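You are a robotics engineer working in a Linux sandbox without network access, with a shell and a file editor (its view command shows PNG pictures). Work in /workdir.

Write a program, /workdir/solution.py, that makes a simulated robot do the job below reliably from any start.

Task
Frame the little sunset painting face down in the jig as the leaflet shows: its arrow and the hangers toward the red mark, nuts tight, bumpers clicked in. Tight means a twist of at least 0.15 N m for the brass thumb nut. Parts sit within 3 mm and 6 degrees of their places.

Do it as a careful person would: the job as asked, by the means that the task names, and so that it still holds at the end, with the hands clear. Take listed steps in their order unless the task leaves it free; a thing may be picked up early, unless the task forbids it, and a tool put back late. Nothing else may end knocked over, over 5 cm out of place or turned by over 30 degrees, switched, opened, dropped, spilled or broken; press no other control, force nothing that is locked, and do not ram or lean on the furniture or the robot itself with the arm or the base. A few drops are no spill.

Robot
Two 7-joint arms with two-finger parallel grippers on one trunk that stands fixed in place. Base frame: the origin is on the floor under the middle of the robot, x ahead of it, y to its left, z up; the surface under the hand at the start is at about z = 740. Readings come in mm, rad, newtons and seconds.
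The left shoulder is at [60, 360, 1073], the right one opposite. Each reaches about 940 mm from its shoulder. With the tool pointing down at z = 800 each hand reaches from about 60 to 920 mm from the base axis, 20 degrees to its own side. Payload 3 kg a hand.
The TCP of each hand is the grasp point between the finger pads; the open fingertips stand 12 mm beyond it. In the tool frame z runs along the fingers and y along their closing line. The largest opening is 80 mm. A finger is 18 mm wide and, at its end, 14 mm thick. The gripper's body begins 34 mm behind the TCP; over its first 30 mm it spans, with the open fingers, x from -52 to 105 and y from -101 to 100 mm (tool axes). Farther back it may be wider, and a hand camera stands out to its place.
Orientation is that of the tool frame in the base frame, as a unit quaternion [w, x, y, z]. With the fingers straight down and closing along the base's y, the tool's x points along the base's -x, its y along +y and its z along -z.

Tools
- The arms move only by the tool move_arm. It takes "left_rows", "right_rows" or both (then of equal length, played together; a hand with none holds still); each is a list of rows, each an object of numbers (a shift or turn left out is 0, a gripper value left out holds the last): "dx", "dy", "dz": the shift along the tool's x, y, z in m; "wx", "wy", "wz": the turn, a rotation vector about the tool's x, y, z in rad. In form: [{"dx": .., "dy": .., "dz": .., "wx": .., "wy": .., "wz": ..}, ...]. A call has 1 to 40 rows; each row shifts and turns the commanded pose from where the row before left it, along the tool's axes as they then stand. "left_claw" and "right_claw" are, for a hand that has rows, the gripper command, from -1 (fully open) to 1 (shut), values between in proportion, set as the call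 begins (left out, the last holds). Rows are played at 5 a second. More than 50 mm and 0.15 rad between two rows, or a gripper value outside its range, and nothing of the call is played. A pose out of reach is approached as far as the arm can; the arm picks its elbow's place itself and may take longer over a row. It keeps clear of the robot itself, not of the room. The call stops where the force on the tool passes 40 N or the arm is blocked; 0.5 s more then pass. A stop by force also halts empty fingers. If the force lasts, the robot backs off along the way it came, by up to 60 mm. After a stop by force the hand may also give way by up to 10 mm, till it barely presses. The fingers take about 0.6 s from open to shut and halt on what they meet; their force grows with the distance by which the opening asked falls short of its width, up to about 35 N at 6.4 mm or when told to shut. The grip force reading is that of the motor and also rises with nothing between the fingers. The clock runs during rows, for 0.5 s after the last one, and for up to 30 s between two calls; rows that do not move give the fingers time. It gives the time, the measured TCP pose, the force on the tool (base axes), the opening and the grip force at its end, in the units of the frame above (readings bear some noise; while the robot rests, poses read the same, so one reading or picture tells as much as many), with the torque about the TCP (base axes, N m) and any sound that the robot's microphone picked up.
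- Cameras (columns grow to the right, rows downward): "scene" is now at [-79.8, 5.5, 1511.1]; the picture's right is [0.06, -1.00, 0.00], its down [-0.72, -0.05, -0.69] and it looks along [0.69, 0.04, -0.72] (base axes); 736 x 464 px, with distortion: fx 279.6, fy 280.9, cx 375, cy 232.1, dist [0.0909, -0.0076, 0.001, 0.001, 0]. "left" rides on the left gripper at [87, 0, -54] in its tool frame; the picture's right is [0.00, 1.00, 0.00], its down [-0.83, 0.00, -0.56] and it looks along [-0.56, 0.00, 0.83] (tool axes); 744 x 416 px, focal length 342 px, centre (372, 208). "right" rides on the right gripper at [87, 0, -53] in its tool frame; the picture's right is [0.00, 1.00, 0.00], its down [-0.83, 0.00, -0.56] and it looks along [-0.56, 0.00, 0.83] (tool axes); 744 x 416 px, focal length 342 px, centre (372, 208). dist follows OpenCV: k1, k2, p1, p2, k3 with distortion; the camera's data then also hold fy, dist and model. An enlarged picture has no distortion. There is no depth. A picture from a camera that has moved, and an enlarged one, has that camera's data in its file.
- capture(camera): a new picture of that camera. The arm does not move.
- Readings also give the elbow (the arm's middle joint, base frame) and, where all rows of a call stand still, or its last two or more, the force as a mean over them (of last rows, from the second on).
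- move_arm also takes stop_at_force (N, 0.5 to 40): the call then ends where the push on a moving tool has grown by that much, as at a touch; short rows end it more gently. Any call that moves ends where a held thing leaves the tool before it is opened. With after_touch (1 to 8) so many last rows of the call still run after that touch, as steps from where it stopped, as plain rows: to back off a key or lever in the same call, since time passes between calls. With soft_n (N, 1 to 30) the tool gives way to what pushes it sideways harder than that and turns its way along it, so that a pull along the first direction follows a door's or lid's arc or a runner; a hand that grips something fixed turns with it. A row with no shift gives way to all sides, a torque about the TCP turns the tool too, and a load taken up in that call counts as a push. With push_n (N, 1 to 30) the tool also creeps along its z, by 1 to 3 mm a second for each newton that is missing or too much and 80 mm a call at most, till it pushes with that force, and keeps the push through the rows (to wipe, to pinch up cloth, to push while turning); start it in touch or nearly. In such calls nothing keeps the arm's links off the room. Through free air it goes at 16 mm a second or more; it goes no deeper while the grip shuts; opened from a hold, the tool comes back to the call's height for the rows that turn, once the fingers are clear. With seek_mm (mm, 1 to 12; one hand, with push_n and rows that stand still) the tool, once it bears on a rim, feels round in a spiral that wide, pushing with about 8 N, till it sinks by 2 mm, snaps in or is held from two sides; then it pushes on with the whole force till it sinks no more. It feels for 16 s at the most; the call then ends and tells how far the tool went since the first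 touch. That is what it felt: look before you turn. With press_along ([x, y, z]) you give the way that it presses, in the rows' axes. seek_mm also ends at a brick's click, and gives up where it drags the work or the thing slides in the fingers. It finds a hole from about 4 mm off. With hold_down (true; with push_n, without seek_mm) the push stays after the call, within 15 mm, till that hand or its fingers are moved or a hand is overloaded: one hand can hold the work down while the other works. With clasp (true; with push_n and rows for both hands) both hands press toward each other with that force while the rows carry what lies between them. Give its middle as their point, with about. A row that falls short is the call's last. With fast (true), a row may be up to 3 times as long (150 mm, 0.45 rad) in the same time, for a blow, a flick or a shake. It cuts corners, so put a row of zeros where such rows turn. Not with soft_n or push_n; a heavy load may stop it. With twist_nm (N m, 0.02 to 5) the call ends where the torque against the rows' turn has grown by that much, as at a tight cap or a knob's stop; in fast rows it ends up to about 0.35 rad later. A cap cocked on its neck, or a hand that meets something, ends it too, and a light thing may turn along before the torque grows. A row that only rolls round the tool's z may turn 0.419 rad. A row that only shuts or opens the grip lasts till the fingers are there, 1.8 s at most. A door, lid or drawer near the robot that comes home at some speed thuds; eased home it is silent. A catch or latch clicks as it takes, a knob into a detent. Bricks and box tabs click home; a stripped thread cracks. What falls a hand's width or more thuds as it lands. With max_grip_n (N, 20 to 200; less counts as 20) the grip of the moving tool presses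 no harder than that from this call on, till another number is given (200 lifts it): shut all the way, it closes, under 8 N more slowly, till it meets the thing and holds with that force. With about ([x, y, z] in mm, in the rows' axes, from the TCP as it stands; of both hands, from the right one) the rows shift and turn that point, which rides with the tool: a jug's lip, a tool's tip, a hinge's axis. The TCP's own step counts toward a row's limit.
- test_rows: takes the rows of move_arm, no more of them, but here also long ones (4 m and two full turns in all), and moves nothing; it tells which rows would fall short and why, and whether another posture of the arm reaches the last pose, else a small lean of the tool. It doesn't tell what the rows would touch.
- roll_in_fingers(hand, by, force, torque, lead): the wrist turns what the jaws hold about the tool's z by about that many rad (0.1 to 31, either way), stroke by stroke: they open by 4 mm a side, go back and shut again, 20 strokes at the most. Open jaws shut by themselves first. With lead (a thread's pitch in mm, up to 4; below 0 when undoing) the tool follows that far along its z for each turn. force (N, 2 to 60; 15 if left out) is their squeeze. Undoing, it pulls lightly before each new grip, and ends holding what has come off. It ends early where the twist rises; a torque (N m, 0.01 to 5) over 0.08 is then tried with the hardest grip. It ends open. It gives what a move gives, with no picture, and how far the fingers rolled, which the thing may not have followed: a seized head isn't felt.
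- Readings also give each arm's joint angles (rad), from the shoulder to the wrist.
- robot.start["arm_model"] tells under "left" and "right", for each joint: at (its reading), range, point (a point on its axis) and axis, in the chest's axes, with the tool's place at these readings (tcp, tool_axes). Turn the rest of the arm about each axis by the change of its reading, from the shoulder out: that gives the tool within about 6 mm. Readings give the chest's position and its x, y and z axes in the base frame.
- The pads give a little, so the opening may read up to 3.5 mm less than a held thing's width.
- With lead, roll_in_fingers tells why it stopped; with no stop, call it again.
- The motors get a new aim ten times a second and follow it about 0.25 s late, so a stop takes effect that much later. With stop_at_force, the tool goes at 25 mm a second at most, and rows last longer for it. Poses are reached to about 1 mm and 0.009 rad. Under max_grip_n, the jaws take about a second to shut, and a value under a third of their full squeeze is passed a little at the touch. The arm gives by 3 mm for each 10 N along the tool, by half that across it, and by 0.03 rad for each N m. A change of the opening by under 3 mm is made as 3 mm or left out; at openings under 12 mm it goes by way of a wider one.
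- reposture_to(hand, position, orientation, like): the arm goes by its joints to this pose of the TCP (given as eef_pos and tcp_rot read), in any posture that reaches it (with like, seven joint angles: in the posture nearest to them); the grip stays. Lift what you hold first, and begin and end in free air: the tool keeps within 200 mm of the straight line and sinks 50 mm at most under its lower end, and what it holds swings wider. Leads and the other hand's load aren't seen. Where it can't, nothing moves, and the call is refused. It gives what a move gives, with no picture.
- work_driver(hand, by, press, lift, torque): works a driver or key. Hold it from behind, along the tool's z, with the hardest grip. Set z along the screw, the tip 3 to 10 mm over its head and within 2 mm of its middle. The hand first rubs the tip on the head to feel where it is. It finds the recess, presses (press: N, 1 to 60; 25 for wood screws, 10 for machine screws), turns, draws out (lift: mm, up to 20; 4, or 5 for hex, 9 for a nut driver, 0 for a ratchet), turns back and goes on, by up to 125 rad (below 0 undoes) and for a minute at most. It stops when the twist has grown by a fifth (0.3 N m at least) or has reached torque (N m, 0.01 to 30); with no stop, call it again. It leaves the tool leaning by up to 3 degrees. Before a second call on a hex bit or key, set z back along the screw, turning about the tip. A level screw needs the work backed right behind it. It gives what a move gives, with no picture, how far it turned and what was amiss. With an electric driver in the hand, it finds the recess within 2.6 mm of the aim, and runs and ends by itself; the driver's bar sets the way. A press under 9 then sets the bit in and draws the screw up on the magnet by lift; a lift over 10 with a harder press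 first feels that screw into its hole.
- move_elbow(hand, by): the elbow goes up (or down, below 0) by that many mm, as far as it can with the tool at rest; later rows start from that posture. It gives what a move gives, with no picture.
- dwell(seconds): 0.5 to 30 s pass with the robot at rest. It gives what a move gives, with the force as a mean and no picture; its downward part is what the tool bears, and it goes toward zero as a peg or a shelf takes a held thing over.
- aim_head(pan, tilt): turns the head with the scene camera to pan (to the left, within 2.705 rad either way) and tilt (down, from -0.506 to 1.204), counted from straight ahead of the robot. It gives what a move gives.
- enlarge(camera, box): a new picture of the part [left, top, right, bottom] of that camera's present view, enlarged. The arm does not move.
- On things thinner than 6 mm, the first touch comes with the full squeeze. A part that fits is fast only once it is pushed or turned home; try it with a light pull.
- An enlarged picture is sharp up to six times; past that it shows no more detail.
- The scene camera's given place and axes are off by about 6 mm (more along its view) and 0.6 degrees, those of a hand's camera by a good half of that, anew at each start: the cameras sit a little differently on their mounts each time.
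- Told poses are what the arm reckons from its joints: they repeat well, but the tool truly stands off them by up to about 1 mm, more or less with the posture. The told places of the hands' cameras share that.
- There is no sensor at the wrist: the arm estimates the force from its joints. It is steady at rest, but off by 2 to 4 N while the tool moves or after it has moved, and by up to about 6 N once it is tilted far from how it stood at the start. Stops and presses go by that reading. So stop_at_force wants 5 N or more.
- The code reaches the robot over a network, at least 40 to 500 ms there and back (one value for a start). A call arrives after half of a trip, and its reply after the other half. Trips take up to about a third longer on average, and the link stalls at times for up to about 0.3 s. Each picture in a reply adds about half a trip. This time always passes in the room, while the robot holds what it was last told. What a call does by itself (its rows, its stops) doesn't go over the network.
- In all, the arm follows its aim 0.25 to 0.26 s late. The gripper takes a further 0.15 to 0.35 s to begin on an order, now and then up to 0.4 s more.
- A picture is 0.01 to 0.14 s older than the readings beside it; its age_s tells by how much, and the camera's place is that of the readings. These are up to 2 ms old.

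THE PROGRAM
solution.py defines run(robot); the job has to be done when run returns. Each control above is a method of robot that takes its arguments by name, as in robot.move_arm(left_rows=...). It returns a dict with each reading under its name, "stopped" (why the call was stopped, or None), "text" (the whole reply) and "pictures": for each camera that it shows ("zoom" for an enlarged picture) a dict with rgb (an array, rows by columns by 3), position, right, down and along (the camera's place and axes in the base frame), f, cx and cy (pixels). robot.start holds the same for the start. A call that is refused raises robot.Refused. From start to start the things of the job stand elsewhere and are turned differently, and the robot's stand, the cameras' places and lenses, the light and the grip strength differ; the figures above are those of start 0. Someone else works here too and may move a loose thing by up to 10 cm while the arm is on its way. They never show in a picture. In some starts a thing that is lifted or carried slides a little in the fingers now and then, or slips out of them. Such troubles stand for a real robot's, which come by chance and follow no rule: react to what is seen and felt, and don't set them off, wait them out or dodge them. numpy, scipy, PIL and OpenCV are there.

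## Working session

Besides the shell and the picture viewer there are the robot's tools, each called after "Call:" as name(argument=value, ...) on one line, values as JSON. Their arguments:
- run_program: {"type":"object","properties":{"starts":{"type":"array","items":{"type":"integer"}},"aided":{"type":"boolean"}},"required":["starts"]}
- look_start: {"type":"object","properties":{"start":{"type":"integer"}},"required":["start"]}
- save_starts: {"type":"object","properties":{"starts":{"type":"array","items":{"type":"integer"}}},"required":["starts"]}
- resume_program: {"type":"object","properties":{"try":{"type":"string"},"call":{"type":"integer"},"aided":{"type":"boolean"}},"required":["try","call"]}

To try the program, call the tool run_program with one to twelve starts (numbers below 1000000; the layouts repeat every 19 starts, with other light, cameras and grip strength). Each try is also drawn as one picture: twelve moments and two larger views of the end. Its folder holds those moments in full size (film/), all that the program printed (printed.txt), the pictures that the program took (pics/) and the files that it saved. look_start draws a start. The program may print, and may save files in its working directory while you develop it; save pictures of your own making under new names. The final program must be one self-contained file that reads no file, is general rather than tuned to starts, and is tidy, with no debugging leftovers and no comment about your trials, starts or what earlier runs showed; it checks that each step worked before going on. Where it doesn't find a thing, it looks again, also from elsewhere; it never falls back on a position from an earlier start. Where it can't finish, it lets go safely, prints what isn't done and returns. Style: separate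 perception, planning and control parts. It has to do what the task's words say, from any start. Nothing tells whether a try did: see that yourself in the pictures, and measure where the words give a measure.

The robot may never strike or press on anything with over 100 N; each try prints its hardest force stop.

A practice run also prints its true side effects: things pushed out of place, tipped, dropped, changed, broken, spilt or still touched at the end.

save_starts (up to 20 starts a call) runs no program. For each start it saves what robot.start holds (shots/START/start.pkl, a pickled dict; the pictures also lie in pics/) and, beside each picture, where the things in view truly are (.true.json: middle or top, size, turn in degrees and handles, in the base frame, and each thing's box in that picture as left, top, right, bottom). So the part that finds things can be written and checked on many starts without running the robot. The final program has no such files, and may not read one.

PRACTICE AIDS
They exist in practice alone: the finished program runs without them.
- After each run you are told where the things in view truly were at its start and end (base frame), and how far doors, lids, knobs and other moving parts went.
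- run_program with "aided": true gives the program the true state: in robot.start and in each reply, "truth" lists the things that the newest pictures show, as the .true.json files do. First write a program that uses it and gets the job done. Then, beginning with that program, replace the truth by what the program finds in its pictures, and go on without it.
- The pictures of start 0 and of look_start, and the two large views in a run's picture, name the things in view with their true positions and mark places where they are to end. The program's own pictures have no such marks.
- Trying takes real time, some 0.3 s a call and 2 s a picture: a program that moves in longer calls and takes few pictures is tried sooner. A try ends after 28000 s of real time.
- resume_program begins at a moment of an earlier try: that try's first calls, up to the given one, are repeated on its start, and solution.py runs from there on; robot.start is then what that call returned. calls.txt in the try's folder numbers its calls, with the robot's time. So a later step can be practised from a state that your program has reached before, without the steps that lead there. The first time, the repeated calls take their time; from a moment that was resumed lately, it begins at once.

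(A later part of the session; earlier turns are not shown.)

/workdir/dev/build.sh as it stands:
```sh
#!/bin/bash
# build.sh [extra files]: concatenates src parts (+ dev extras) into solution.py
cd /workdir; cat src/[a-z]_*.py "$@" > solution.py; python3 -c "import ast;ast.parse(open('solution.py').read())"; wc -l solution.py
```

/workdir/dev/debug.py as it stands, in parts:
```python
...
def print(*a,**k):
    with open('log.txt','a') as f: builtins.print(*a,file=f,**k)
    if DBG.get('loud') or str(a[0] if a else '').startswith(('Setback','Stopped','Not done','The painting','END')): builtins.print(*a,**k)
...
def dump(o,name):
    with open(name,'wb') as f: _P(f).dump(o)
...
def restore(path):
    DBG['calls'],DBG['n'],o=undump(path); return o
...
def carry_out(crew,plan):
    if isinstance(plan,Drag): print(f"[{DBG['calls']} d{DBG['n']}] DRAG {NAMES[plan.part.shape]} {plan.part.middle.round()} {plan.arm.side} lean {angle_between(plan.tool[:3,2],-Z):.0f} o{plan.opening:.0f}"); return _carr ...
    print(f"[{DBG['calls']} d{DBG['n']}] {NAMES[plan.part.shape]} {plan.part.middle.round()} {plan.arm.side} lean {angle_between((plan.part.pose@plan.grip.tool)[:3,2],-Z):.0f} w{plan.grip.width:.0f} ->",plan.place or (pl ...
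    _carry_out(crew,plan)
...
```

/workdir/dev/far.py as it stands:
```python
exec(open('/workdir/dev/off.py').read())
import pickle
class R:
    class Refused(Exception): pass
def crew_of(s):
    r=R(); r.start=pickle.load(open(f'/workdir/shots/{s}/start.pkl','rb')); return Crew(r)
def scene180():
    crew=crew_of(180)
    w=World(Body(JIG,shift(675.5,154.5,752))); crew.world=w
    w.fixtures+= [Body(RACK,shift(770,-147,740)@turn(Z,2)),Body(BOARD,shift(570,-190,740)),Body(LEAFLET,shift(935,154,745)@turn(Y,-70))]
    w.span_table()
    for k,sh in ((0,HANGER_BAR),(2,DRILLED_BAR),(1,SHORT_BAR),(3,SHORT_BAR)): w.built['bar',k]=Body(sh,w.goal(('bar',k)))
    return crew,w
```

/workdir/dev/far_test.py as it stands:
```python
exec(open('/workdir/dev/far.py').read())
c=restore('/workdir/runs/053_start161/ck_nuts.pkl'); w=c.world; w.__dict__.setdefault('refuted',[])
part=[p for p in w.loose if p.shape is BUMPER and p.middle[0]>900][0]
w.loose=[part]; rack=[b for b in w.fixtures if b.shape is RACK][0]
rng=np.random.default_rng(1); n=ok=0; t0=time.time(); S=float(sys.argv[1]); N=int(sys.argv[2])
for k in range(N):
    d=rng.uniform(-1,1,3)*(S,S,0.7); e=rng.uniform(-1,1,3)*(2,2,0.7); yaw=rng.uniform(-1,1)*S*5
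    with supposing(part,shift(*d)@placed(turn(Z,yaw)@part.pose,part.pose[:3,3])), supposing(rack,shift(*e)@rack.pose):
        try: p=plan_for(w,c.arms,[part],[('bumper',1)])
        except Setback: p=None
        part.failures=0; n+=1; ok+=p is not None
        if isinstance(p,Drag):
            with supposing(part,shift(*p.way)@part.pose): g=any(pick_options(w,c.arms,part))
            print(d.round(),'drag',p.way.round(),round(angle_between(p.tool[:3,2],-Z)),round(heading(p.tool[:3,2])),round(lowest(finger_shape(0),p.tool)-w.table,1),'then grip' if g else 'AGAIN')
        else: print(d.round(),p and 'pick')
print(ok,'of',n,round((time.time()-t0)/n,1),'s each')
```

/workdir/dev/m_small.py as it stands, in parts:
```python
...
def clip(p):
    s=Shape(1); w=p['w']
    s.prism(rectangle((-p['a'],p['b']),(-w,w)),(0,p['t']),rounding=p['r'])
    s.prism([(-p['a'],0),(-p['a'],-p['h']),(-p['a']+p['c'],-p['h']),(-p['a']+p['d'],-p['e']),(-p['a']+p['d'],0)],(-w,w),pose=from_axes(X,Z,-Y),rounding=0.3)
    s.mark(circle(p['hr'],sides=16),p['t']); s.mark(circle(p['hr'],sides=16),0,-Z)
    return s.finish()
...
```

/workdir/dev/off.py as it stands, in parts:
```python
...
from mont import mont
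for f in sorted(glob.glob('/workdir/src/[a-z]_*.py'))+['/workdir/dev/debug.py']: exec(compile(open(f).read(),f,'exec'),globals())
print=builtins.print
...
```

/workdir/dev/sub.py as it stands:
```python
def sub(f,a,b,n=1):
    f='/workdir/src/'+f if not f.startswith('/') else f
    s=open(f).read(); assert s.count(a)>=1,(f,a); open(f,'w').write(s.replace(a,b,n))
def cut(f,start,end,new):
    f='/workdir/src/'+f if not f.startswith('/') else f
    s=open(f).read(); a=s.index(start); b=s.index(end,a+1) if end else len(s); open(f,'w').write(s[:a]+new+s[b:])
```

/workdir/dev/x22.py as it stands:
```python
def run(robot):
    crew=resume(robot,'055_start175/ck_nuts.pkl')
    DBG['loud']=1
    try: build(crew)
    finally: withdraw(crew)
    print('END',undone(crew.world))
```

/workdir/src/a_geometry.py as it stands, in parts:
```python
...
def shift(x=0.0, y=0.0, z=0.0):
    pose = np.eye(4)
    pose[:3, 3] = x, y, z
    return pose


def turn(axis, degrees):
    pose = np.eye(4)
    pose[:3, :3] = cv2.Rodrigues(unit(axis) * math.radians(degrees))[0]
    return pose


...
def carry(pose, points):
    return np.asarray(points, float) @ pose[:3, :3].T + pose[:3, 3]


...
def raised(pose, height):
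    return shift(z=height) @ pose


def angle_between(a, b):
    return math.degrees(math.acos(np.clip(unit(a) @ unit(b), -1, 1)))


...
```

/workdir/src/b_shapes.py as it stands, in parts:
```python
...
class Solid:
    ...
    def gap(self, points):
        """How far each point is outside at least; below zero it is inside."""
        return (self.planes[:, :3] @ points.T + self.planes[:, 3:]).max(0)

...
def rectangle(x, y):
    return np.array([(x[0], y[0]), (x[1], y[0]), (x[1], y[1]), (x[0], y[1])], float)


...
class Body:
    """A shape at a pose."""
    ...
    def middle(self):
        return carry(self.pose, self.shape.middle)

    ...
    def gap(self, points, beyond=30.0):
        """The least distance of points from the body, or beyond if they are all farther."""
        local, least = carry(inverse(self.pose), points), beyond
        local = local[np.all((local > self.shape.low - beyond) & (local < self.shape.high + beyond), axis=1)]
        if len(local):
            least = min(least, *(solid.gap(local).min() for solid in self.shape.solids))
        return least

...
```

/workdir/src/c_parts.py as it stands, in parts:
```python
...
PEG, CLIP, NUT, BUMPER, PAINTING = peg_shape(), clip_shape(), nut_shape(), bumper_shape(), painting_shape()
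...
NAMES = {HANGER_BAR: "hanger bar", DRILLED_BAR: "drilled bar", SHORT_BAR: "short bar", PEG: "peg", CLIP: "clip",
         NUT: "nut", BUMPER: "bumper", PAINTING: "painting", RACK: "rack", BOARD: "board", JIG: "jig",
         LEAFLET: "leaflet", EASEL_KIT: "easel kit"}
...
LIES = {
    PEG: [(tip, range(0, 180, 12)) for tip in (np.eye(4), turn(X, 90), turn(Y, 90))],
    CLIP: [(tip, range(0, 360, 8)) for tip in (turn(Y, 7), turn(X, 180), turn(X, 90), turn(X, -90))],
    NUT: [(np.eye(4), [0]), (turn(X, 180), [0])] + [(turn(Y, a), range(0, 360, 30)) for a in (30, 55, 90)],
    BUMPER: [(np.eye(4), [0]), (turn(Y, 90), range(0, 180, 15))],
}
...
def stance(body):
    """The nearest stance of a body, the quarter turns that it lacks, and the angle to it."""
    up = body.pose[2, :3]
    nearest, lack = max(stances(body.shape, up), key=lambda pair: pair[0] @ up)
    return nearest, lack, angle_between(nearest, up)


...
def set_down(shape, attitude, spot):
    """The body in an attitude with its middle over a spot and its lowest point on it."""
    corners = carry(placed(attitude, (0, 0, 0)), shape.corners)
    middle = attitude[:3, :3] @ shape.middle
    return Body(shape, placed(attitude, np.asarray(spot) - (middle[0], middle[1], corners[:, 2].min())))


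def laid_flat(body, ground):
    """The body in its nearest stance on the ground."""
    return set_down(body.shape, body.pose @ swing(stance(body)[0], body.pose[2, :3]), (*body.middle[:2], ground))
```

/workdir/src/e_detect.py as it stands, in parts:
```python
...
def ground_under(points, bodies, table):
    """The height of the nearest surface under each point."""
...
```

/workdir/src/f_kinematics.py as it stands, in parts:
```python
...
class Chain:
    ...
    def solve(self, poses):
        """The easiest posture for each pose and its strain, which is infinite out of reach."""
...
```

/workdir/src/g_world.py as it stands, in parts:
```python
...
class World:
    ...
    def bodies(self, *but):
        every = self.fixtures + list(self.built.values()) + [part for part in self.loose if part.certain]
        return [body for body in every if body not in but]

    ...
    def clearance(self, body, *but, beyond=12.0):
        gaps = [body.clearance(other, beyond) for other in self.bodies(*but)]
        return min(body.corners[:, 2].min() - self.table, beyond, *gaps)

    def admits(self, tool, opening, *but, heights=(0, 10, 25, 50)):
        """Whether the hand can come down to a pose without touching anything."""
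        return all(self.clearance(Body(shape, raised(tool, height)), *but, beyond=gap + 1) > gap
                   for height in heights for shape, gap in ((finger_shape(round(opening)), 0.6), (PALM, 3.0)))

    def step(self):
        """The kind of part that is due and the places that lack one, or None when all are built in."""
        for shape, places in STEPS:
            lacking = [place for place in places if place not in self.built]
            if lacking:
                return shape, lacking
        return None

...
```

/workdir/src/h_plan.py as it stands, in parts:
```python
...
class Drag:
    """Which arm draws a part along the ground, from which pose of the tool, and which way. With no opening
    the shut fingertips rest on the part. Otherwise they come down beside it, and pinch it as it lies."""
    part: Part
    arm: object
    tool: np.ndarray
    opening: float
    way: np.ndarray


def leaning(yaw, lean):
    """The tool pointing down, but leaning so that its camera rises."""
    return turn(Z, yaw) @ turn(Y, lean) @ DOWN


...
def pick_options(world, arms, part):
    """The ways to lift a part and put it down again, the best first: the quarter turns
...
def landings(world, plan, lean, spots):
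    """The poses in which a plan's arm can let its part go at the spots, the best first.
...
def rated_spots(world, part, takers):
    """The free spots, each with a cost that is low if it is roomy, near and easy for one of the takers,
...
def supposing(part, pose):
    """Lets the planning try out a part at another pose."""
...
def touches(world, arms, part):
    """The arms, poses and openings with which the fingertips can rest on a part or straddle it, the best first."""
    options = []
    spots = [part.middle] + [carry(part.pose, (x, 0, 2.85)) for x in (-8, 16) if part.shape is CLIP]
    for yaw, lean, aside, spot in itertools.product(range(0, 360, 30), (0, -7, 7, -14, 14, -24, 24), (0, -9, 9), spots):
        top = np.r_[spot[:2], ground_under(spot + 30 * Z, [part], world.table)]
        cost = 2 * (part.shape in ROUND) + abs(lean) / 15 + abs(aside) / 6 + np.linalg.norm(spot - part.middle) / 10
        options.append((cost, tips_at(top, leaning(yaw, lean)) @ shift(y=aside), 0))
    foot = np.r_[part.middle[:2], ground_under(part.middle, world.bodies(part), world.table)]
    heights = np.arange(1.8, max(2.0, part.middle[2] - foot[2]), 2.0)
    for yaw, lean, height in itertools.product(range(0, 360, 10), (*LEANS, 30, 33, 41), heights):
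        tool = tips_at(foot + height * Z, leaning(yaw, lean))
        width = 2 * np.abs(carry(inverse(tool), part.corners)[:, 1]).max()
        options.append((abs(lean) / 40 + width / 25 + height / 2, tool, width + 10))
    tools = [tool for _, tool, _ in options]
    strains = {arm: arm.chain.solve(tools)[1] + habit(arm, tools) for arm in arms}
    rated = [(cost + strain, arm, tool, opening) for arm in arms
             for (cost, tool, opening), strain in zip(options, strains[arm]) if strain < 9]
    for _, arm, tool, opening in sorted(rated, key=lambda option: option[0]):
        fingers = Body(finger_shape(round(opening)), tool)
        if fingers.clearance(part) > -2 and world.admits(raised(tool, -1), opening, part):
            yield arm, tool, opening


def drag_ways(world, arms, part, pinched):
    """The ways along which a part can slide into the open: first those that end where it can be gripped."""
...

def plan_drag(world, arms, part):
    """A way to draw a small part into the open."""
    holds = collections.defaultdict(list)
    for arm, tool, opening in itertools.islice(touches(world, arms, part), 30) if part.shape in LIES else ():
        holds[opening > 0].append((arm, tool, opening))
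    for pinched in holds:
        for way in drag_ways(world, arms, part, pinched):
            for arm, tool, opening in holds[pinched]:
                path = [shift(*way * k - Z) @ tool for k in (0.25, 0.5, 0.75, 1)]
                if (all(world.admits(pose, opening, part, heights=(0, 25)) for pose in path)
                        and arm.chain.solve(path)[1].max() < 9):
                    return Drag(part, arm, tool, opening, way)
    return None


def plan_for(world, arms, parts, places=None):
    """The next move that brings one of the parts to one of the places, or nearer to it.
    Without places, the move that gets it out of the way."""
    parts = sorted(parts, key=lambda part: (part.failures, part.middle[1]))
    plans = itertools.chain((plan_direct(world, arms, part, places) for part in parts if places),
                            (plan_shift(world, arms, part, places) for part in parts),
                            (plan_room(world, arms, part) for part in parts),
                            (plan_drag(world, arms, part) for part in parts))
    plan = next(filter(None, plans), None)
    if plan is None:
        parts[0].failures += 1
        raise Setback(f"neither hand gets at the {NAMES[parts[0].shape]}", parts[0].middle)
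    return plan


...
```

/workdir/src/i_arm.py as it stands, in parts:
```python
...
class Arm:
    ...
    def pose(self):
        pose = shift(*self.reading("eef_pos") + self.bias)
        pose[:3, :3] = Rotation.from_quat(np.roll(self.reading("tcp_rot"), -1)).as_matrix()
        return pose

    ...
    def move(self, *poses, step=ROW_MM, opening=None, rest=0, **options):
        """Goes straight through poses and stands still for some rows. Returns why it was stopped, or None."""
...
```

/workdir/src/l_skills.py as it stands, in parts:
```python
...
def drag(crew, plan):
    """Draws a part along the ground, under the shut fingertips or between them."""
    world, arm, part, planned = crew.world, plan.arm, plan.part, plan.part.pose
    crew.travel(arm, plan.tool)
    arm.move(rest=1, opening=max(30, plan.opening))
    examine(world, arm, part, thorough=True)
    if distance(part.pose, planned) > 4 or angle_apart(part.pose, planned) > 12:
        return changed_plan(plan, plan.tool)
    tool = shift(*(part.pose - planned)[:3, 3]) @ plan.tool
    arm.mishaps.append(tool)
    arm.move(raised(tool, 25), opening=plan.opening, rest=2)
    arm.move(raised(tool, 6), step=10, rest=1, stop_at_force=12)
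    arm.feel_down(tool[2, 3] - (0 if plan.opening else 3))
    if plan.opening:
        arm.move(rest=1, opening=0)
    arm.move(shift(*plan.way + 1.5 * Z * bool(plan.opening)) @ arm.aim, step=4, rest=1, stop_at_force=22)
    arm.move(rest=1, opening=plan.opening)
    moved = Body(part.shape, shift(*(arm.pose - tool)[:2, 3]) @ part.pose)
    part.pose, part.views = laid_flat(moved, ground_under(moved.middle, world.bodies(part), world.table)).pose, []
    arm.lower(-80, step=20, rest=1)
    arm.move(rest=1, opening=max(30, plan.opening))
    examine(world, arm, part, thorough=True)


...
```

```bash
cd /workdir && python3 - <<'E'
exec(open('/workdir/dev/sub.py').read())
sub('h_plan.py','max(2.0, part.middle[2] - foot[2]), 2.0)','max(2.0, part.middle[2] - foot[2] - 2), 2.0)')
sub('h_plan.py','''    """Which arm draws a part along the ground, from which pose of the tool, and which way. With no opening
    the shut fingertips rest on the part. Otherwise they come down beside it, and pinch it as it lies."""
    part: Part
    arm: object
    tool: np.ndarray
    opening: float
    way: np.ndarray
''','''    """Which arm draws a part along the ground, from which pose of the tool, and through which shifts. With no
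    opening the shut fingertips rest on the part. Otherwise they come down beside it, and pinch it as it lies."""
    part: Part
    arm: object
    tool: np.ndarray
    opening: float
    shifts: list
''')
cut('h_plan.py','def plan_drag(','def plan_for(','''def plan_drag(world, arms, part):
    """A way to draw a small part into the open. A pinched one may hop, so that the hand clears what is in its way."""
    holds = collections.defaultdict(list)
    for arm, tool, opening in itertools.islice(touches(world, arms, part), 30) if part.shape in LIES else ():
        holds[opening > 0].append((arm, tool, opening))
    for pinched in holds:
        for way in drag_ways(world, arms, part, pinched):
            for hop, (arm, tool, opening) in itertools.product((0, 35) if pinched else (0,), holds[pinched]):
                path = [shift(*way * k + (hop * (k < 1) - 1) * Z) @ tool for k in (0.25, 0.5, 0.75, 1)]
                if (all(world.admits(pose, opening, part, heights=(0, 25)) for pose in path[::-1])
                        and arm.chain.solve(path)[1].max() < 9):
                    over = [hop * Z, way + hop * Z] if hop else []
                    return Drag(part, arm, tool, opening, over + [way + 1.5 * pinched * Z])
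    return None


''')
sub('l_skills.py','''    arm.move(shift(*plan.way + 1.5 * Z * bool(plan.opening)) @ arm.aim, step=4, rest=1, stop_at_force=22)''','''    arm.move(*(shift(*each) @ arm.aim for each in plan.shifts), step=4, rest=1, stop_at_force=22)''')
sub('/workdir/dev/far_test.py',"with supposing(part,shift(*p.way)@part.pose)","p.way=p.shifts[-1]*(1,1,0)\n            with supposing(part,shift(*p.way)@part.pose)")
sub('/workdir/dev/far_test.py',"'drag',","'drag',len(p.shifts),")
sub('/workdir/dev/debug.py','''o{plan.opening:.0f}"); return''','''o{plan.opening:.0f} {np.round(plan.shifts).tolist()}"); return''')
E
python3 dev/far_test.py 3 14; python3 dev/far_test.py 12 16
```

```text
[ 0.  3. -0.] drag 3 [-40. -69.   0.] 36 0 3.8 then grip
[-1.  0. -1.] drag 3 [ -28. -106.    0.] 41 -10 1.8 then grip
[-1. -0. -1.] drag 3 [-78. -78.   0.] 33 10 3.8 then grip
[-1. -0.  1.] drag 3 [-78. -78.   0.] 33 10 3.8 then grip
[-2.  3.  0.] drag 3 [-40. -69.   0.] 36 0 3.8 then grip
[ 3. -3.  0.] drag 3 [-40. -69.   0.] 36 0 3.8 then grip
[ 1. -1.  0.] drag 3 [ -28. -106.    0.] 41 -10 1.8 then grip
[2. 1. 0.] drag 3 [-39. -39.   0.] 36 20 3.8 AGAIN
[2. 2. 1.] drag 3 [ -28. -106.    0.] 41 0 1.8 then grip
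[ 1.  2. -0.] drag 3 [-40. -69.   0.] 36 0 3.8 then grip
[-2. -0.  1.] drag 3 [-78. -78.   0.] 33 10 3.8 then grip
[3. 2. 1.] drag 3 [ -28. -106.    0.] 41 0 1.8 AGAIN
[ 2. -3.  0.] drag 3 [-40. -69.   0.] 36 0 3.8 then grip
[-2. -1. -1.] drag 3 [-78. -78.   0.] 33 10 3.8 then grip
14 of 14 2.7 s each
[ 0. 11. -0.] drag 3 [ -28. -106.    0.] 41 0 3.8 then grip
[-2.  1. -1.] drag 3 [-78. -78.   0.] 33 10 3.8 then grip
[-5. -1. -1.] drag 3 [-78. -78.   0.] 33 10 3.8 then grip
[-5. -0.  1.] drag 3 [-78. -78.   0.] 46 50 3.8 then grip
[-8. 11.  0.] drag 3 [ -28. -106.    0.] 36 0 1.8 then grip
[ 10. -11.   0.] drag 3 [ -28. -106.    0.] 46 -10 1.8 then grip
[ 2. -6.  0.] drag 3 [-40. -69.   0.] 41 -10 3.8 AGAIN
[8. 4. 0.] drag 3 [ -28. -106.    0.] 46 0 1.8 then grip
[9. 9. 1.] drag 3 [ -28. -106.    0.] 46 0 3.8 then grip
[ 5.  8. -0.] drag 3 [ -28. -106.    0.] 46 0 3.8 then grip
[-8. -0.  1.] drag 3 [-78. -78.   0.] 30 10 1.8 then grip
[10.  8.  1.] None
[  8. -10.   0.] drag 3 [ -28. -106.    0.] 46 -10 1.8 then grip
[-8. -2. -1.] drag 3 [-78. -78.   0.] 30 10 1.8 then grip
[-3.  5.  0.] drag 3 [-78. -78.   0.] 33 10 3.8 then grip
[-4.  1. -0.] drag 3 [-78. -78.   0.] 33 10 3.8 then grip
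15 of 16 2.6 s each
```

```bash
cd /workdir && grep CHECKPOINT runs/053_start161/log.txt runs/045_start142/log.txt; sed -i "s#055_start175#053_start161#" dev/x22.py && dev/build.sh dev/debug.py dev/x22.py; cat > dev/plan_stress.py <<'E'
exec(open('/workdir/dev/far.py').read())
rng=np.random.default_rng(int(sys.argv[1])); N=int(sys.argv[2])
runs=sorted(glob.glob('/workdir/runs/055_start*')+glob.glob('/workdir/runs/053_start*'))
C=collections.Counter()
for k in range(N):
    d=runs[rng.integers(len(runs))]; ck,shape=[('bars',PEG),('painting',CLIP),('clips',NUT),('nuts',BUMPER)][rng.integers(4)]
    if not os.path.exists(f'{d}/ck_{ck}.pkl'): continue
    c=restore(f'{d}/ck_{ck}.pkl'); w=c.world; w.__dict__.setdefault('refuted',[])
    for a in c.arms: a.mishaps=[]
    if not w.step() or w.step()[0] is not shape: continue
    parts=[p for p in w.loose if p.shape is shape and p.certain]
    if not parts: continue
    part=parts[rng.integers(len(parts))]; was=part.middle
    for _ in range(50):
        r=100*rng.uniform()**0.5; a=rng.uniform(0,360); spot=part.middle+r*turn(Z,a)[:3,0]
        tip=LIES[shape][rng.integers(len(LIES[shape]))][0]
        g=ground_under(spot+30*Z,w.bodies(part),w.table)
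        b=laid_flat(set_down(shape,turn(Z,rng.uniform(0,360))@tip,np.r_[spot[:2],g]),g)
        if g<w.table+9 and w.top.gap(spot[None])[0]<15 and w.clearance(Body(shape,raised(b.pose,1.5)),part)>1: break
    else: continue
    part.pose=b.pose; steps=[]; t0=time.time(); at=part.middle.round(); st=stance(part)[1]
    for _ in range(6):
        try: p=plan_for(w,c.arms,[part],w.step()[1])
        except Setback: steps.append('NONE'); break
        if isinstance(p,Drag):
            steps.append('hop' if len(p.shifts)>1 else 'drag'); m=Body(p.part.shape,shift(*p.shifts[-1])@p.part.pose)
        elif p.place: steps.append('seat'); break
        else: steps.append('shift' if p.part is part else 'room'); m=Body(p.part.shape,p.goal)
        p.part.pose=laid_flat(m,ground_under(m.middle,w.bodies(p.part),w.table)).pose
    C[steps[-1]]+=1
    print(os.path.basename(d),NAMES[shape],at,st,steps,round(time.time()-t0),flush=True)
print(C)
E
(OMP_NUM_THREADS=1 timeout 3000 python3 dev/plan_stress.py 1 400 > /tmp/ps1.txt 2>&1 &) ; sleep 1
```

```text
runs/053_start161/log.txt:CHECKPOINT survey call 47 t=69.3 real=1256
runs/053_start161/log.txt:CHECKPOINT sb1 call 99 t=183.4 real=1389
runs/053_start161/log.txt:CHECKPOINT bars call 178 t=323.0 real=1563
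runs/053_start161/log.txt:CHECKPOINT pegs call 361 t=592.6 real=1843
runs/053_start161/log.txt:CHECKPOINT painting call 413 t=686.6 real=1949
runs/053_start161/log.txt:CHECKPOINT clips call 575 t=929.1 real=2206
runs/053_start161/log.txt:CHECKPOINT nuts call 882 t=1535.1 real=3577
runs/045_start142/log.txt:CHECKPOINT survey call 58 t=132.2 real=1013
runs/045_start142/log.txt:CHECKPOINT bars call 168 t=347.3 real=1229
runs/045_start142/log.txt:CHECKPOINT pegs call 325 t=608.1 real=1450
runs/045_start142/log.txt:CHECKPOINT painting call 379 t=714.6 real=1545
runs/045_start142/log.txt:CHECKPOINT clips call 537 t=988.6 real=1817
runs/045_start142/log.txt:CHECKPOINT nuts call 870 t=1657.3 real=2867
3187 solution.py
```

Call:
resume_program(try="053_start161", call=882)

```text
start 161: the program ran to its end; ended at 1764 s after 148 calls; force stops 0; side effects: none; picture: runs/062_start161/film.png
truly, at the start (base frame, mm): hanger frame bar middle [751.0, 472.0, 760.0], turned 0.0 degrees; drilled frame bar middle [731.0, 349.0, 760.0], turned 5.0 degrees; short frame bar middle [696.0, 415.0, 760.0], turned -4.0 degrees; short frame bar middle [699.0, 631.0, 760.0], turned -16.0 degrees; yellow bow-tie peg middle [622.0, -262.0, 754.0], turned 44.0 degrees; white canvas clip middle [703.0, 249.0, 755.0], turned 122.0 degrees; yellow bow-tie peg middle [583.0, -314.0, 746.0], turned -106.0 degrees; white canvas clip middle [834.0, 219.0, 743.0], turned 13.0 degrees; yellow bow-tie peg middle [498.0, -227.0, 746.0], turned 42.0 degrees; white canvas clip middle [868.0, 146.0, 743.0], turned 175.0 degrees; yellow bow-tie peg middle [545.0, -329.0, 746.0], turned 99.0 degrees; white canvas clip middle [695.0, -19.0, 743.0], turned 9.0 degrees; little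 sunset painting middle [770.0, -147.0, 780.0], turned -88.0 degrees; brass thumb nut middle [558.0, -75.0, 753.0], turned -63.0 degrees; brass thumb nut middle [516.0, 179.0, 745.0], turned 102.0 degrees; brass thumb nut middle [750.0, -52.0, 745.0], turned 136.0 degrees
truly, at the end (base frame, mm): hanger frame bar middle [750.0, 156.0, 772.0], turned 90.0 degrees; drilled frame bar middle [601.0, 156.0, 772.0], turned -90.0 degrees; short frame bar middle [675.0, 255.0, 772.0], turned 180.0 degrees; short frame bar middle [676.0, 55.0, 772.0], turned 0.0 degrees; white canvas clip middle [675.0, 56.0, 773.0], turned 2.0 degrees; yellow bow-tie peg middle [751.0, 55.0, 766.0], turned -135.0 degrees; white canvas clip middle [602.0, 155.0, 773.0], turned -91.0 degrees; white canvas clip middle [675.0, 255.0, 773.0], turned 179.0 degrees; yellow bow-tie peg middle [601.0, 55.0, 766.0], turned 134.0 degrees; white canvas clip middle [749.0, 156.0, 773.0], turned 90.0 degrees; little sunset painting middle [675.0, 156.0, 765.0], turned 90.0 degrees; brass thumb nut middle [598.0, 156.0, 784.0], turned -90.0 degrees; brass thumb nut middle [753.0, 156.0, 784.0], turned 17.0 degrees; brass thumb nut middle [676.0, 52.0, 784.0], turned -158.0 degrees; brass thumb nut middle [675.0, 258.0, 784.0], turned -158.0 degrees; cork bumper middle [598.0, 94.0, 775.0], turned -91.0 degrees
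0.5  0. ]
  d206_load_bumper s=0.89/1.00 [ 0.  0.  0.  0.  0. -0.]
  d207_sighted_drilled_bar s=0.79/0.82 [-1.1  0.1  0.   0.   0.   0.4]
  feel enter True -0.35 -0.3
  feel enter True 0.05 -0.4
HEARD[941] snap
  press clicks_home 14 12.3 787.38 
  press ease_off 3 2.8 787.48 
  d208_sighted_drilled_bar s=0.85/0.92 [-0.4  0.3 -0.   0.  -0.   0. ]
  d209_seated_bumper s=0.84/0.99 [ 0.1 -0.2  1.2  0.8  0.2 -0. ]
  d210_seated_bumper s=0.84/0.99 [ 0.1 -0.2 -1.8  0.8  0.3 -0. ]
  d211_seated_bumper s=0.56/0.40 [ 0.  -0.1 -1.3 -0.1  0.3 -0. ]
  height ('bumper', 1) 1.19
[945 d211] DRAG bumper [ 918. -158.  747.] right lean 41 o30 [[0.0, 0.0, 35.0], [-28.0, -106.0, 35.0], [-28.0, -106.0, 2.0]]
  d212_examine_bumper s=0.90/0.86 [-0.1  0.   0.5 -1.  -2.5  0. ]
  feel drag False 1.39 6.8
  closed drag 18.5
  d213_examine_bumper s=0.90/0.86 [ 0.1  1.9 -0.6 -0.8  0.  -0. ]
[963 d213] bumper [ 889. -264.  747.] right lean 36 w14 -> (array([ 581., -226.,  755.]), 0)
  d214_examine_bumper s=0.91/0.87 [-0.   0.1 -0.1 -0.  -0.   0. ]
  d215_examine_bumper s=0.91/0.89 [-0.  -0.4  0.2  0.  -0.  -0. ]
  closed take 12.9
  d216_load_bumper s=0.90/0.95 [-0.8  0.   0.2 -0.  -0.9  0. ]
  d217_examine_bumper s=0.87/0.91 [ 0.1  0.1 -1.4  0.2 -0.   0. ]
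[981 d217] bumper [ 580. -226.  756.] right lean 46 w14 -> (array([ 581., -226.,  758.]), 12)
  d218_examine_bumper s=0.76/0.83 [ 0.   0.   0.3 -0.1  0.  -0. ]
  d219_examine_bumper s=0.85/0.94 [ 0.   0.   0.1  0.  -0.  -0. ]
  closed take 12.8
  d220_load_bumper s=0.72/0.87 [-0.1  0.  -0.1  0.  -0.   0. ]
  d221_examine_bumper s=0.75/0.93 [-2.4 -0.1 -0.   0.   0.   0. ]
[999 d221] bumper [ 583. -226.  757.] right lean 0 w14 -> ('bumper', 0)
  d222_examine_bumper s=0.80/0.96 [ 0.  0.  0.  0. -0. -0.]
  d223_examine_bumper s=0.82/0.91 [-0.1 -0.1 -0.  -0.   0.   0. ]
  closed take 12.7
  d224_load_bumper s=0.87/0.97 [-0.1  0.1 -0.   0.   0.   0. ]
  d225_load_bumper s=0.84/0.94 [ 0.  0. -0.  0.  0. -0.]
  d226_sighted_drilled_bar s=0.83/0.84 [ 0.3 -0.4 -0.   0.   0.   0.2]
  feel enter True -0.27 1.1
  feel enter True 0.23 2.0
  press clicks_home 14 14.0 789.13 
HEARD[1024] snap
  press clicks_home 21 20.9 788.03 
  press ease_off 3 3.6 788.13 
  d227_sighted_drilled_bar s=0.81/0.72 [ 0.9  0.8 -0.  -0.   0.  -0.4]
  d228_seated_bumper s=0.87/0.98 [0.4 0.  1.8 0.  1.  0. ]
  d229_seated_bumper s=0.87/0.98 [ 0.4  0.  -1.1  0.   1.   0. ]
  d230_seated_bumper s=0.86/0.98 [ 0.4  0.  -4.1  0.   1.   0. ]
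  height ('bumper', 0) 1.84
END []
```

```bash
cd /workdir; wc -l /tmp/ps1.txt; grep -v "'seat'\]" /tmp/ps1.txt | head -40; cut -d' ' -f2 /tmp/ps1.txt | sort | uniq -c
```

```text
401 /tmp/ps1.txt
053_start146 peg [886.  91. 747.] 0 ['NONE'] 1
055_start171 nut [ 951. -243.  751.] 1 ['NONE'] 2
053_start161 bumper [ 977. -229.  749.] 0 ['NONE'] 2
055_start171 clip [890.  42. 743.] 0 ['NONE'] 7
053_start162 peg [ 887. -304.  746.] 1 ['NONE'] 2
053_start156 peg [ 536. -252.  752.] 1 ['NONE'] 5
055_start172 nut [639. -71. 746.] 2 ['drag', 'drag', 'drag', 'drag', 'drag', 'drag'] 95
055_start170 peg [ 795. -250.  746.] 0 ['NONE'] 3
053_start166 nut [893. -12. 745.] 0 ['NONE'] 2
055_start173 peg [889.  18. 746.] 1 ['NONE'] 2
055_start173 peg [888.  25. 746.] 1 ['NONE'] 2
055_start173 nut [869.   2. 746.] 0 ['NONE'] 2
053_start157 peg [ 672. -266.  751.] 1 ['NONE'] 4
055_start168 peg [606. -48. 747.] 0 ['NONE'] 4
Counter({'seat': 386, 'NONE': 13, 'drag': 1})
      1 386,
    104 bumper
    103 clip
    110 nut
     83 peg
```

```bash
cd /workdir && mkdir -p dev/cases && python3 - <<'E'
s=open('dev/plan_stress.py').read()
s=s.replace("    part.pose=b.pose; steps=[]","    idx+=1\n    if ONLY and idx not in ONLY: continue\n    part.pose=b.pose; w.loose.remove(part); w.loose.append(part)\n    for q in w.loose: q.views=[]\n    c.link.readings.pop('pictures',None); c.left.lens=c.right.lens=None\n    dump(c,f'/tmp/case_{sys.argv[1]}.pkl'); steps=[]")
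s=s.replace("C=collections.Counter()","C=collections.Counter(); idx=0; ONLY=[int(x) for x in sys.argv[3:]]")
s=s.replace("    C[steps[-1]]+=1","    C[steps[-1]]+=1\n    if steps[-1]!='seat' or len(steps)>4: os.system(f'cp /tmp/case_{sys.argv[1]}.pkl /workdir/dev/cases/c{sys.argv[1]}_{idx:03d}.pkl')")
s=s.replace("print(os.path.basename(d),","print(idx,os.path.basename(d),")
open('dev/plan_stress.py','w').write(s)
E
(OMP_NUM_THREADS=1 timeout 3000 python3 dev/plan_stress.py 2 400 > /tmp/ps2.txt 2>&1 &) ; OMP_NUM_THREADS=1 python3 dev/plan_stress.py 1 400 $(grep -n -v "'seat'\]" /tmp/ps1.txt | grep start | cut -d: -f1); ls -la dev/cases | head -20; grep -o "\[[^]]*'seat'\]" /tmp/ps1.txt | sort | uniq -c | sort -rn
```

```text
27 053_start146 peg [886.  91. 747.] 0 ['NONE'] 2
87 055_start171 nut [ 951. -243.  751.] 1 ['NONE'] 2
109 053_start161 bumper [ 977. -229.  749.] 0 ['NONE'] 2
129 055_start171 clip [890.  42. 743.] 0 ['NONE'] 6
157 053_start162 peg [ 887. -304.  746.] 1 ['NONE'] 2
194 053_start156 peg [ 536. -252.  752.] 1 ['NONE'] 5
247 055_start172 nut [639. -71. 746.] 2 ['drag', 'drag', 'drag', 'drag', 'drag', 'drag'] 91
260 055_start170 peg [ 795. -250.  746.] 0 ['NONE'] 2
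264 053_start166 nut [893. -12. 745.] 0 ['NONE'] 2
295 055_start173 peg [889.  18. 746.] 1 ['NONE'] 2
302 055_start173 peg [888.  25. 746.] 1 ['NONE'] 2
331 055_start173 nut [869.   2. 746.] 0 ['NONE'] 2
357 053_start157 peg [ 672. -266.  751.] 1 ['NONE'] 4
387 055_start168 peg [606. -48. 747.] 0 ['NONE'] 3
Counter({'NONE': 13, 'drag': 1})
total 1452
drwxr-xr-x 2 agent agent   4096 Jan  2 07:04 .
drwxr-xr-x 4 agent agent   4096 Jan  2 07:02 ..
-rw-r--r-- 1 agent agent  15704 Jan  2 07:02 c1_027.pkl
-rw-r--r-- 1 agent agent 294096 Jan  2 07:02 c1_087.pkl
-rw-r--r-- 1 agent agent  18454 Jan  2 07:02 c1_109.pkl
-rw-r--r-- 1 agent agent 293192 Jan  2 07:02 c1_129.pkl
-rw-r--r-- 1 agent agent  13936 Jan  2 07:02 c1_157.pkl
-rw-r--r-- 1 agent agent  15154 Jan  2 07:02 c1_194.pkl
-rw-r--r-- 1 agent agent  16739 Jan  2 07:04 c1_247.pkl
-rw-r--r-- 1 agent agent  15089 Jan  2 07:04 c1_260.pkl
-rw-r--r-- 1 agent agent  16871 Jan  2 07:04 c1_264.pkl
-rw-r--r-- 1 agent agent  15041 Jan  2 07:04 c1_295.pkl
-rw-r--r-- 1 agent agent  15041 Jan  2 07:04 c1_302.pkl
-rw-r--r-- 1 agent agent 382288 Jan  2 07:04 c1_331.pkl
-rw-r--r-- 1 agent agent  14938 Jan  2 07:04 c1_357.pkl
-rw-r--r-- 1 agent agent  14990 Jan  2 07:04 c1_387.pkl
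-rw-r--r-- 1 agent agent  14284 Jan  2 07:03 c2_028.pkl
-rw-r--r-- 1 agent agent 293192 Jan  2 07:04 c2_060.pkl
    145 ['seat']
    104 ['shift', 'seat']
    101 ['shift', 'shift', 'seat']
     12 ['shift', 'shift', 'shift', 'seat']
     12 ['drag', 'shift', 'shift', 'seat']
      6 ['drag', 'shift', 'seat']
      2 ['room', 'shift', 'seat']
      1 ['room', 'shift', 'shift', 'seat']
      1 ['hop', 'shift', 'shift', 'seat']
      1 ['drag', 'seat']
      1 ['drag', 'drag', 'shift', 'shift', 'seat']
```

```bash
cd /workdir && cat > dev/cases.py <<'E'
exec(open('/workdir/dev/far.py').read())
def topview(w,part,size=300,r=150,extra=()):
    im=np.full((size,size,3),255,np.uint8); k=size/2/r; c=part.middle
    def px(P): return np.c_[size/2-k*(P[:,1]-c[1]),size/2-k*(P[:,0]-c[0])].round().astype(np.int32)
    S=[(carry(b.pose,s.corners),b) for b in w.bodies() for s in b.shape.solids]
    for P,b in sorted(S,key=lambda t:t[0][:,2].max()):
        h=P[:,2].max()-w.table; g=int(np.clip(235-h*4,60,235))
        col=(0,0,255) if b is part else (g,g,g) if b not in w.loose or b.shape is PAINTING else (0,160,0)
        H=cv2.convexHull(px(P)); cv2.fillConvexPoly(im,H,col); cv2.polylines(im,[H],True,(0,0,0),1)
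    for b in extra:
        for s in b.shape.solids: cv2.polylines(im,[cv2.convexHull(px(carry(b.pose,s.corners)))],True,(255,0,0),1)
    cv2.polylines(im,[cv2.convexHull(px(w.top.corners))],True,(0,200,255),1); cv2.rectangle(im,(0,0),(size-1,size-1),(0,0,0))
    return im
def case(f): c=restore(f); return c,c.world,c.world.loose[-1]
def solve_case(c,w,part,n=6):
    steps=[]
    for _ in range(n):
        try: p=plan_for(w,c.arms,[part],w.step()[1])
        except Setback: steps.append('NONE'); break
        if isinstance(p,Drag):
            steps.append(('hop' if len(p.shifts)>1 else 'pinch' if p.opening else 'drag')+str(p.shifts[-1][:2].round())); m=Body(p.part.shape,shift(*p.shifts[-1])@p.part.pose)
        elif p.place: steps.append('seat'); break
        else: steps.append('shift' if p.part is part else 'room'); m=Body(p.part.shape,p.goal)
        p.part.pose=laid_flat(m,ground_under(m.middle,w.bodies(p.part),w.table)).pose
    return steps
E
cat > /tmp/t3.py <<'E'
exec(open('/workdir/dev/cases.py').read())
T=[]
for f in sorted(glob.glob('/workdir/dev/cases/c1*.pkl')):
    c,w,part=case(f); im=topview(w,part); cv2.putText(im,os.path.basename(f)[:-4]+' '+NAMES[part.shape]+str(part.middle[:2].round()),(3,14),0,0.45,(255,0,0),1); T.append(im)
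    t=list(itertools.islice(touches(w,c.arms,part),30))
    print(os.path.basename(f),NAMES[part.shape],part.middle.round(),'stretch',[round(np.linalg.norm((part.middle-a.chain.points[0])[:2])) for a in c.arms],'picks',len(list(pick_options(w,c.arms,part))),'touches',len(t),sum(o>0 for _,_,o in t),'ways',len(list(drag_ways(w,c.arms,part,True))))
while len(T)%5: T.append(T[0]*0)
cv2.imwrite('/tmp/v.png',np.vstack([np.hstack(T[i:i+5]) for i in range(0,len(T),5)]))
E
OMP_NUM_THREADS=1 python3 /tmp/t3.py
```

```text
Traceback (most recent call last):
  File "/tmp/t3.py", line 4, in <module>
    c,w,part=case(f); im=topview(w,part); cv2.putText(im,os.path.basename(f)[:-4]+' '+NAMES[part.shape]+str(part.middle[:2].round()),(3,14),0,0.45,(255,0,0),1); T.append(im)
             ~~~~^^^
  File "<string>", line 14, in case
  File "/workdir/dev/debug.py", line 27, in restore
    DBG['calls'],DBG['n'],o=undump(path); return o
    ^^^^^^^^^^^^^^^^^^^^^^^
TypeError: cannot unpack non-iterable Crew object
```

View /tmp/v.png

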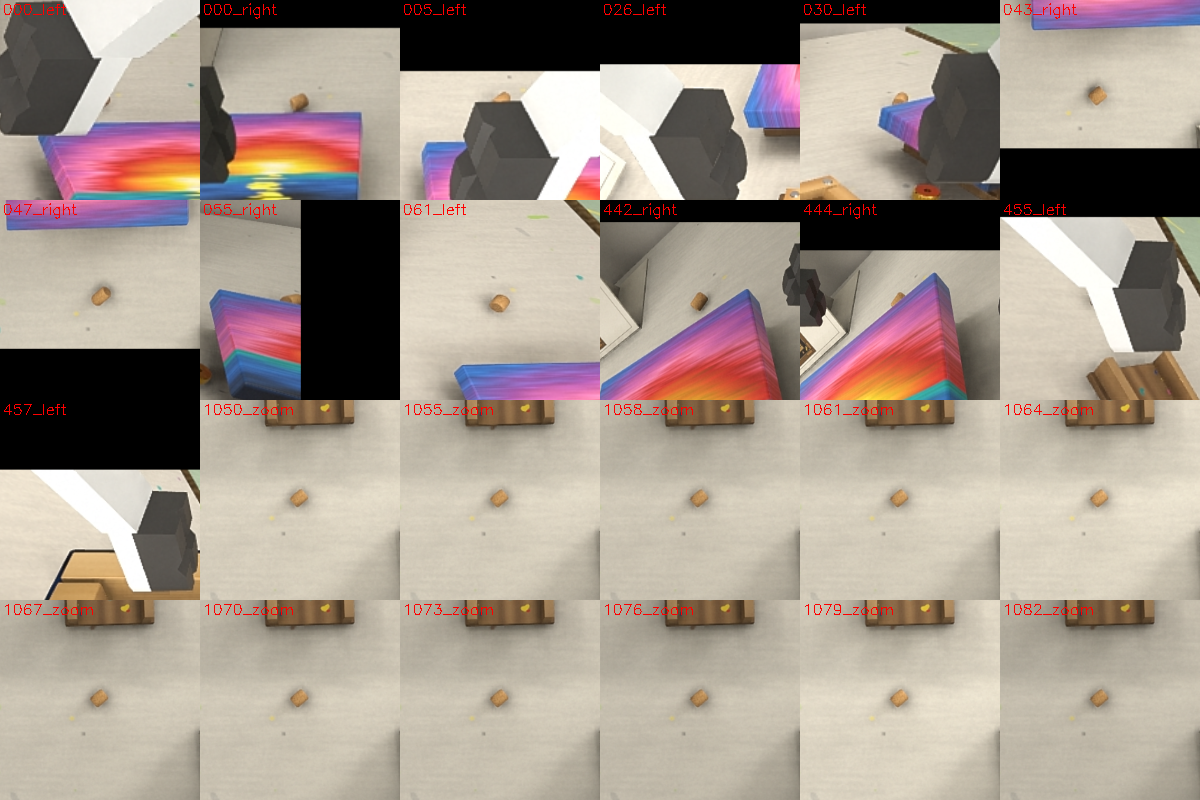

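```bash
cd /workdir && sed -i 's/def case(f): c=restore(f)/def case(f): c=undump(f)/' dev/cases.py && OMP_NUM_THREADS=1 python3 /tmp/t3.py
```

```text
c1_027.pkl peg [886.  91. 747.] stretch [868, 941] picks 0 touches 0 0 ways 32
c1_087.pkl nut [ 951. -243.  751.] stretch [1076, 899] picks 0 touches 0 0 ways 39
c1_109.pkl bumper [ 977. -229.  749.] stretch [1090, 927] picks 0 touches 0 0 ways 39
c1_129.pkl clip [890.  42. 743.] stretch [889, 922] picks 0 touches 2 2 ways 35
c1_157.pkl peg [ 887. -304.  746.] stretch [1060, 828] picks 0 touches 0 0 ways 20
c1_194.pkl peg [ 536. -252.  752.] stretch [775, 488] picks 0 touches 0 0 ways 38
c1_247.pkl nut [639. -71. 746.] stretch [721, 647] picks 67 touches 30 26 ways 40
c1_260.pkl peg [ 795. -250.  746.] stretch [955, 743] picks 0 touches 0 0 ways 40
c1_264.pkl nut [893. -12. 745.] stretch [913, 903] picks 0 touches 0 0 ways 40
c1_295.pkl peg [889.  18. 746.] stretch [897, 911] picks 0 touches 0 0 ways 32
c1_302.pkl peg [888.  25. 746.] stretch [893, 913] picks 0 touches 0 0 ways 28
c1_331.pkl nut [869.   2. 746.] stretch [885, 886] picks 0 touches 0 0 ways 40
c1_357.pkl peg [ 672. -266.  751.] stretch [876, 620] picks 0 touches 0 0 ways 40
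c1_387.pkl peg [606. -48. 747.] stretch [681, 629] picks 0 touches 0 0 ways 40
```

View /tmp/v.png

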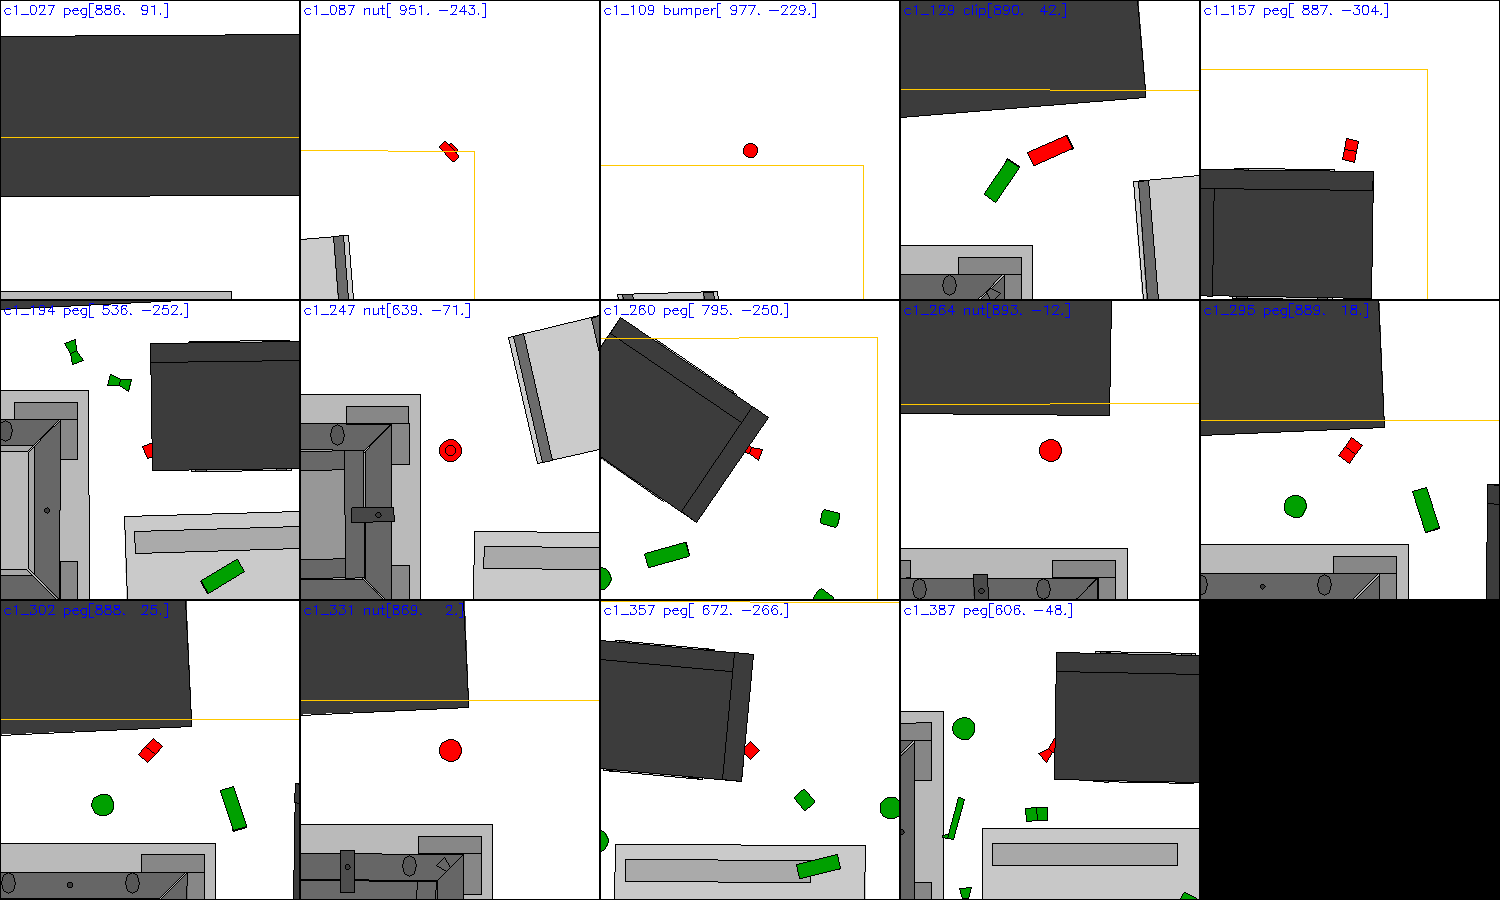

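```bash
cd /workdir && cat > /tmp/t4.py <<'E'
exec(open('/workdir/dev/cases.py').read())
c,w,part=case('/workdir/dev/cases/c1_247.pkl'); arms=c.arms; places=w.step()[1]
print(places,[(NAMES[p.shape],p.middle.round()) for p in w.loose])
seats = [w.goal(place) @ shift(z=15) @ leaning(yaw, 0) for place in places or () for yaw in range(0, 360, 90)]
takers = [arm for arm in arms if seats and arm.chain.solve(seats)[1].min() < 4] or arms
spots=rated_spots(w,part,takers); print([a.side for a in takers],len(spots),sorted((round(c_,1),tuple(p.round())) for p,c_ in spots)[:5])
for k,(lack,plan,lean) in enumerate(pick_options(w,arms,part)):
    if k>7: break
    L=list(itertools.islice(landings(w,plan,lean,spots),4))
    out=[]
    for goal,point in L:
        with supposing(part,laid_flat(Body(part.shape,goal),point[2]).pose):
            o=next(pick_options(w,arms,part),None); out.append((point.round(),stance(part)[1],round(stance(Body(NUT,goal))[2]),o and o[0]))
    print(lack,plan.arm.side,round(lean),round(angle_between((part.pose@plan.grip.tool)[:3,2],-Z)),out)
E
OMP_NUM_THREADS=1 python3 /tmp/t4.py | sed 's/np.float64//g'; grep -v "'seat'\]" /tmp/ps2.txt; wc -l /tmp/ps2.txt
```

```text
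[('nut', 0), ('nut', 1), ('nut', 2), ('nut', 3)] [('nut', array([ 638., -329.,  746.])), ('nut', array([435.,  36., 746.])), ('bumper', array([ 446., -375.,  747.])), ('nut', array([ 525., -328.,  754.])), ('bumper', array([478., -99., 755.])), ('nut', array([639., -71., 746.]))]
['left', 'right'] 147 [((0.3), ((613.0), (-101.0), (740.0))), ((0.5), ((657.0), (-93.0), (740.0))), ((1.1), ((601.0), (323.0), (740.0))), ((1.1), ((665.0), (323.0), (740.0))), ((1.2), ((597.0), (383.0), (740.0)))]
2 left 0 0 [(array([ 613., -101.,  740.]), 2, 0, 2), (array([ 613., -101.,  740.]), 2, 0, 2), (array([ 613., -101.,  740.]), 2, 0, 2), (array([ 613., -101.,  740.]), 2, 0, 2)]
2 left 0 0 [(array([ 613., -101.,  740.]), 2, 0, 2), (array([ 613., -101.,  740.]), 2, 0, 2), (array([ 613., -101.,  740.]), 2, 0, 2), (array([ 613., -101.,  740.]), 2, 0, 2)]
2 left 0 0 [(array([ 613., -101.,  740.]), 2, 0, 2), (array([ 613., -101.,  740.]), 2, 0, 2), (array([ 613., -101.,  740.]), 2, 0, 2), (array([ 613., -101.,  740.]), 2, 0, 2)]
2 right 0 0 [(array([ 613., -101.,  740.]), 2, 0, 2), (array([ 613., -101.,  740.]), 2, 0, 2), (array([ 613., -101.,  740.]), 2, 0, 2), (array([ 613., -101.,  740.]), 2, 0, 2)]
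2 right 0 0 [(array([ 613., -101.,  740.]), 2, 0, 2), (array([ 613., -101.,  740.]), 2, 0, 2), (array([ 613., -101.,  740.]), 2, 0, 2), (array([ 613., -101.,  740.]), 2, 0, 2)]
2 right 0 0 [(array([ 613., -101.,  740.]), 2, 0, 2), (array([ 613., -101.,  740.]), 2, 0, 2), (array([ 613., -101.,  740.]), 2, 0, 2), (array([ 613., -101.,  740.]), 2, 0, 2)]
2 right 0 0 [(array([ 613., -101.,  740.]), 2, 0, 2), (array([ 613., -101.,  740.]), 2, 0, 2), (array([ 613., -101.,  740.]), 2, 0, 2), (array([ 613., -101.,  740.]), 2, 0, 2)]
2 left -7 7 [(array([ 613., -101.,  740.]), 2, 0, 2), (array([ 613., -101.,  740.]), 2, 0, 2), (array([ 613., -101.,  740.]), 2, 0, 2), (array([ 613., -101.,  740.]), 2, 0, 2)]
28 053_start158 peg [ 707. -219.  747.] 1 ['NONE'] 3
60 055_start171 clip [888. -17. 746.] 2 ['NONE'] 2
136 053_start165 peg [888.  95. 746.] 1 ['NONE'] 1
141 053_start159 peg [436.  -3. 751.] 1 ['NONE'] 4
170 055_start171 peg [810. -28. 746.] 1 ['NONE'] 2
181 /tmp/ps2.txt
```

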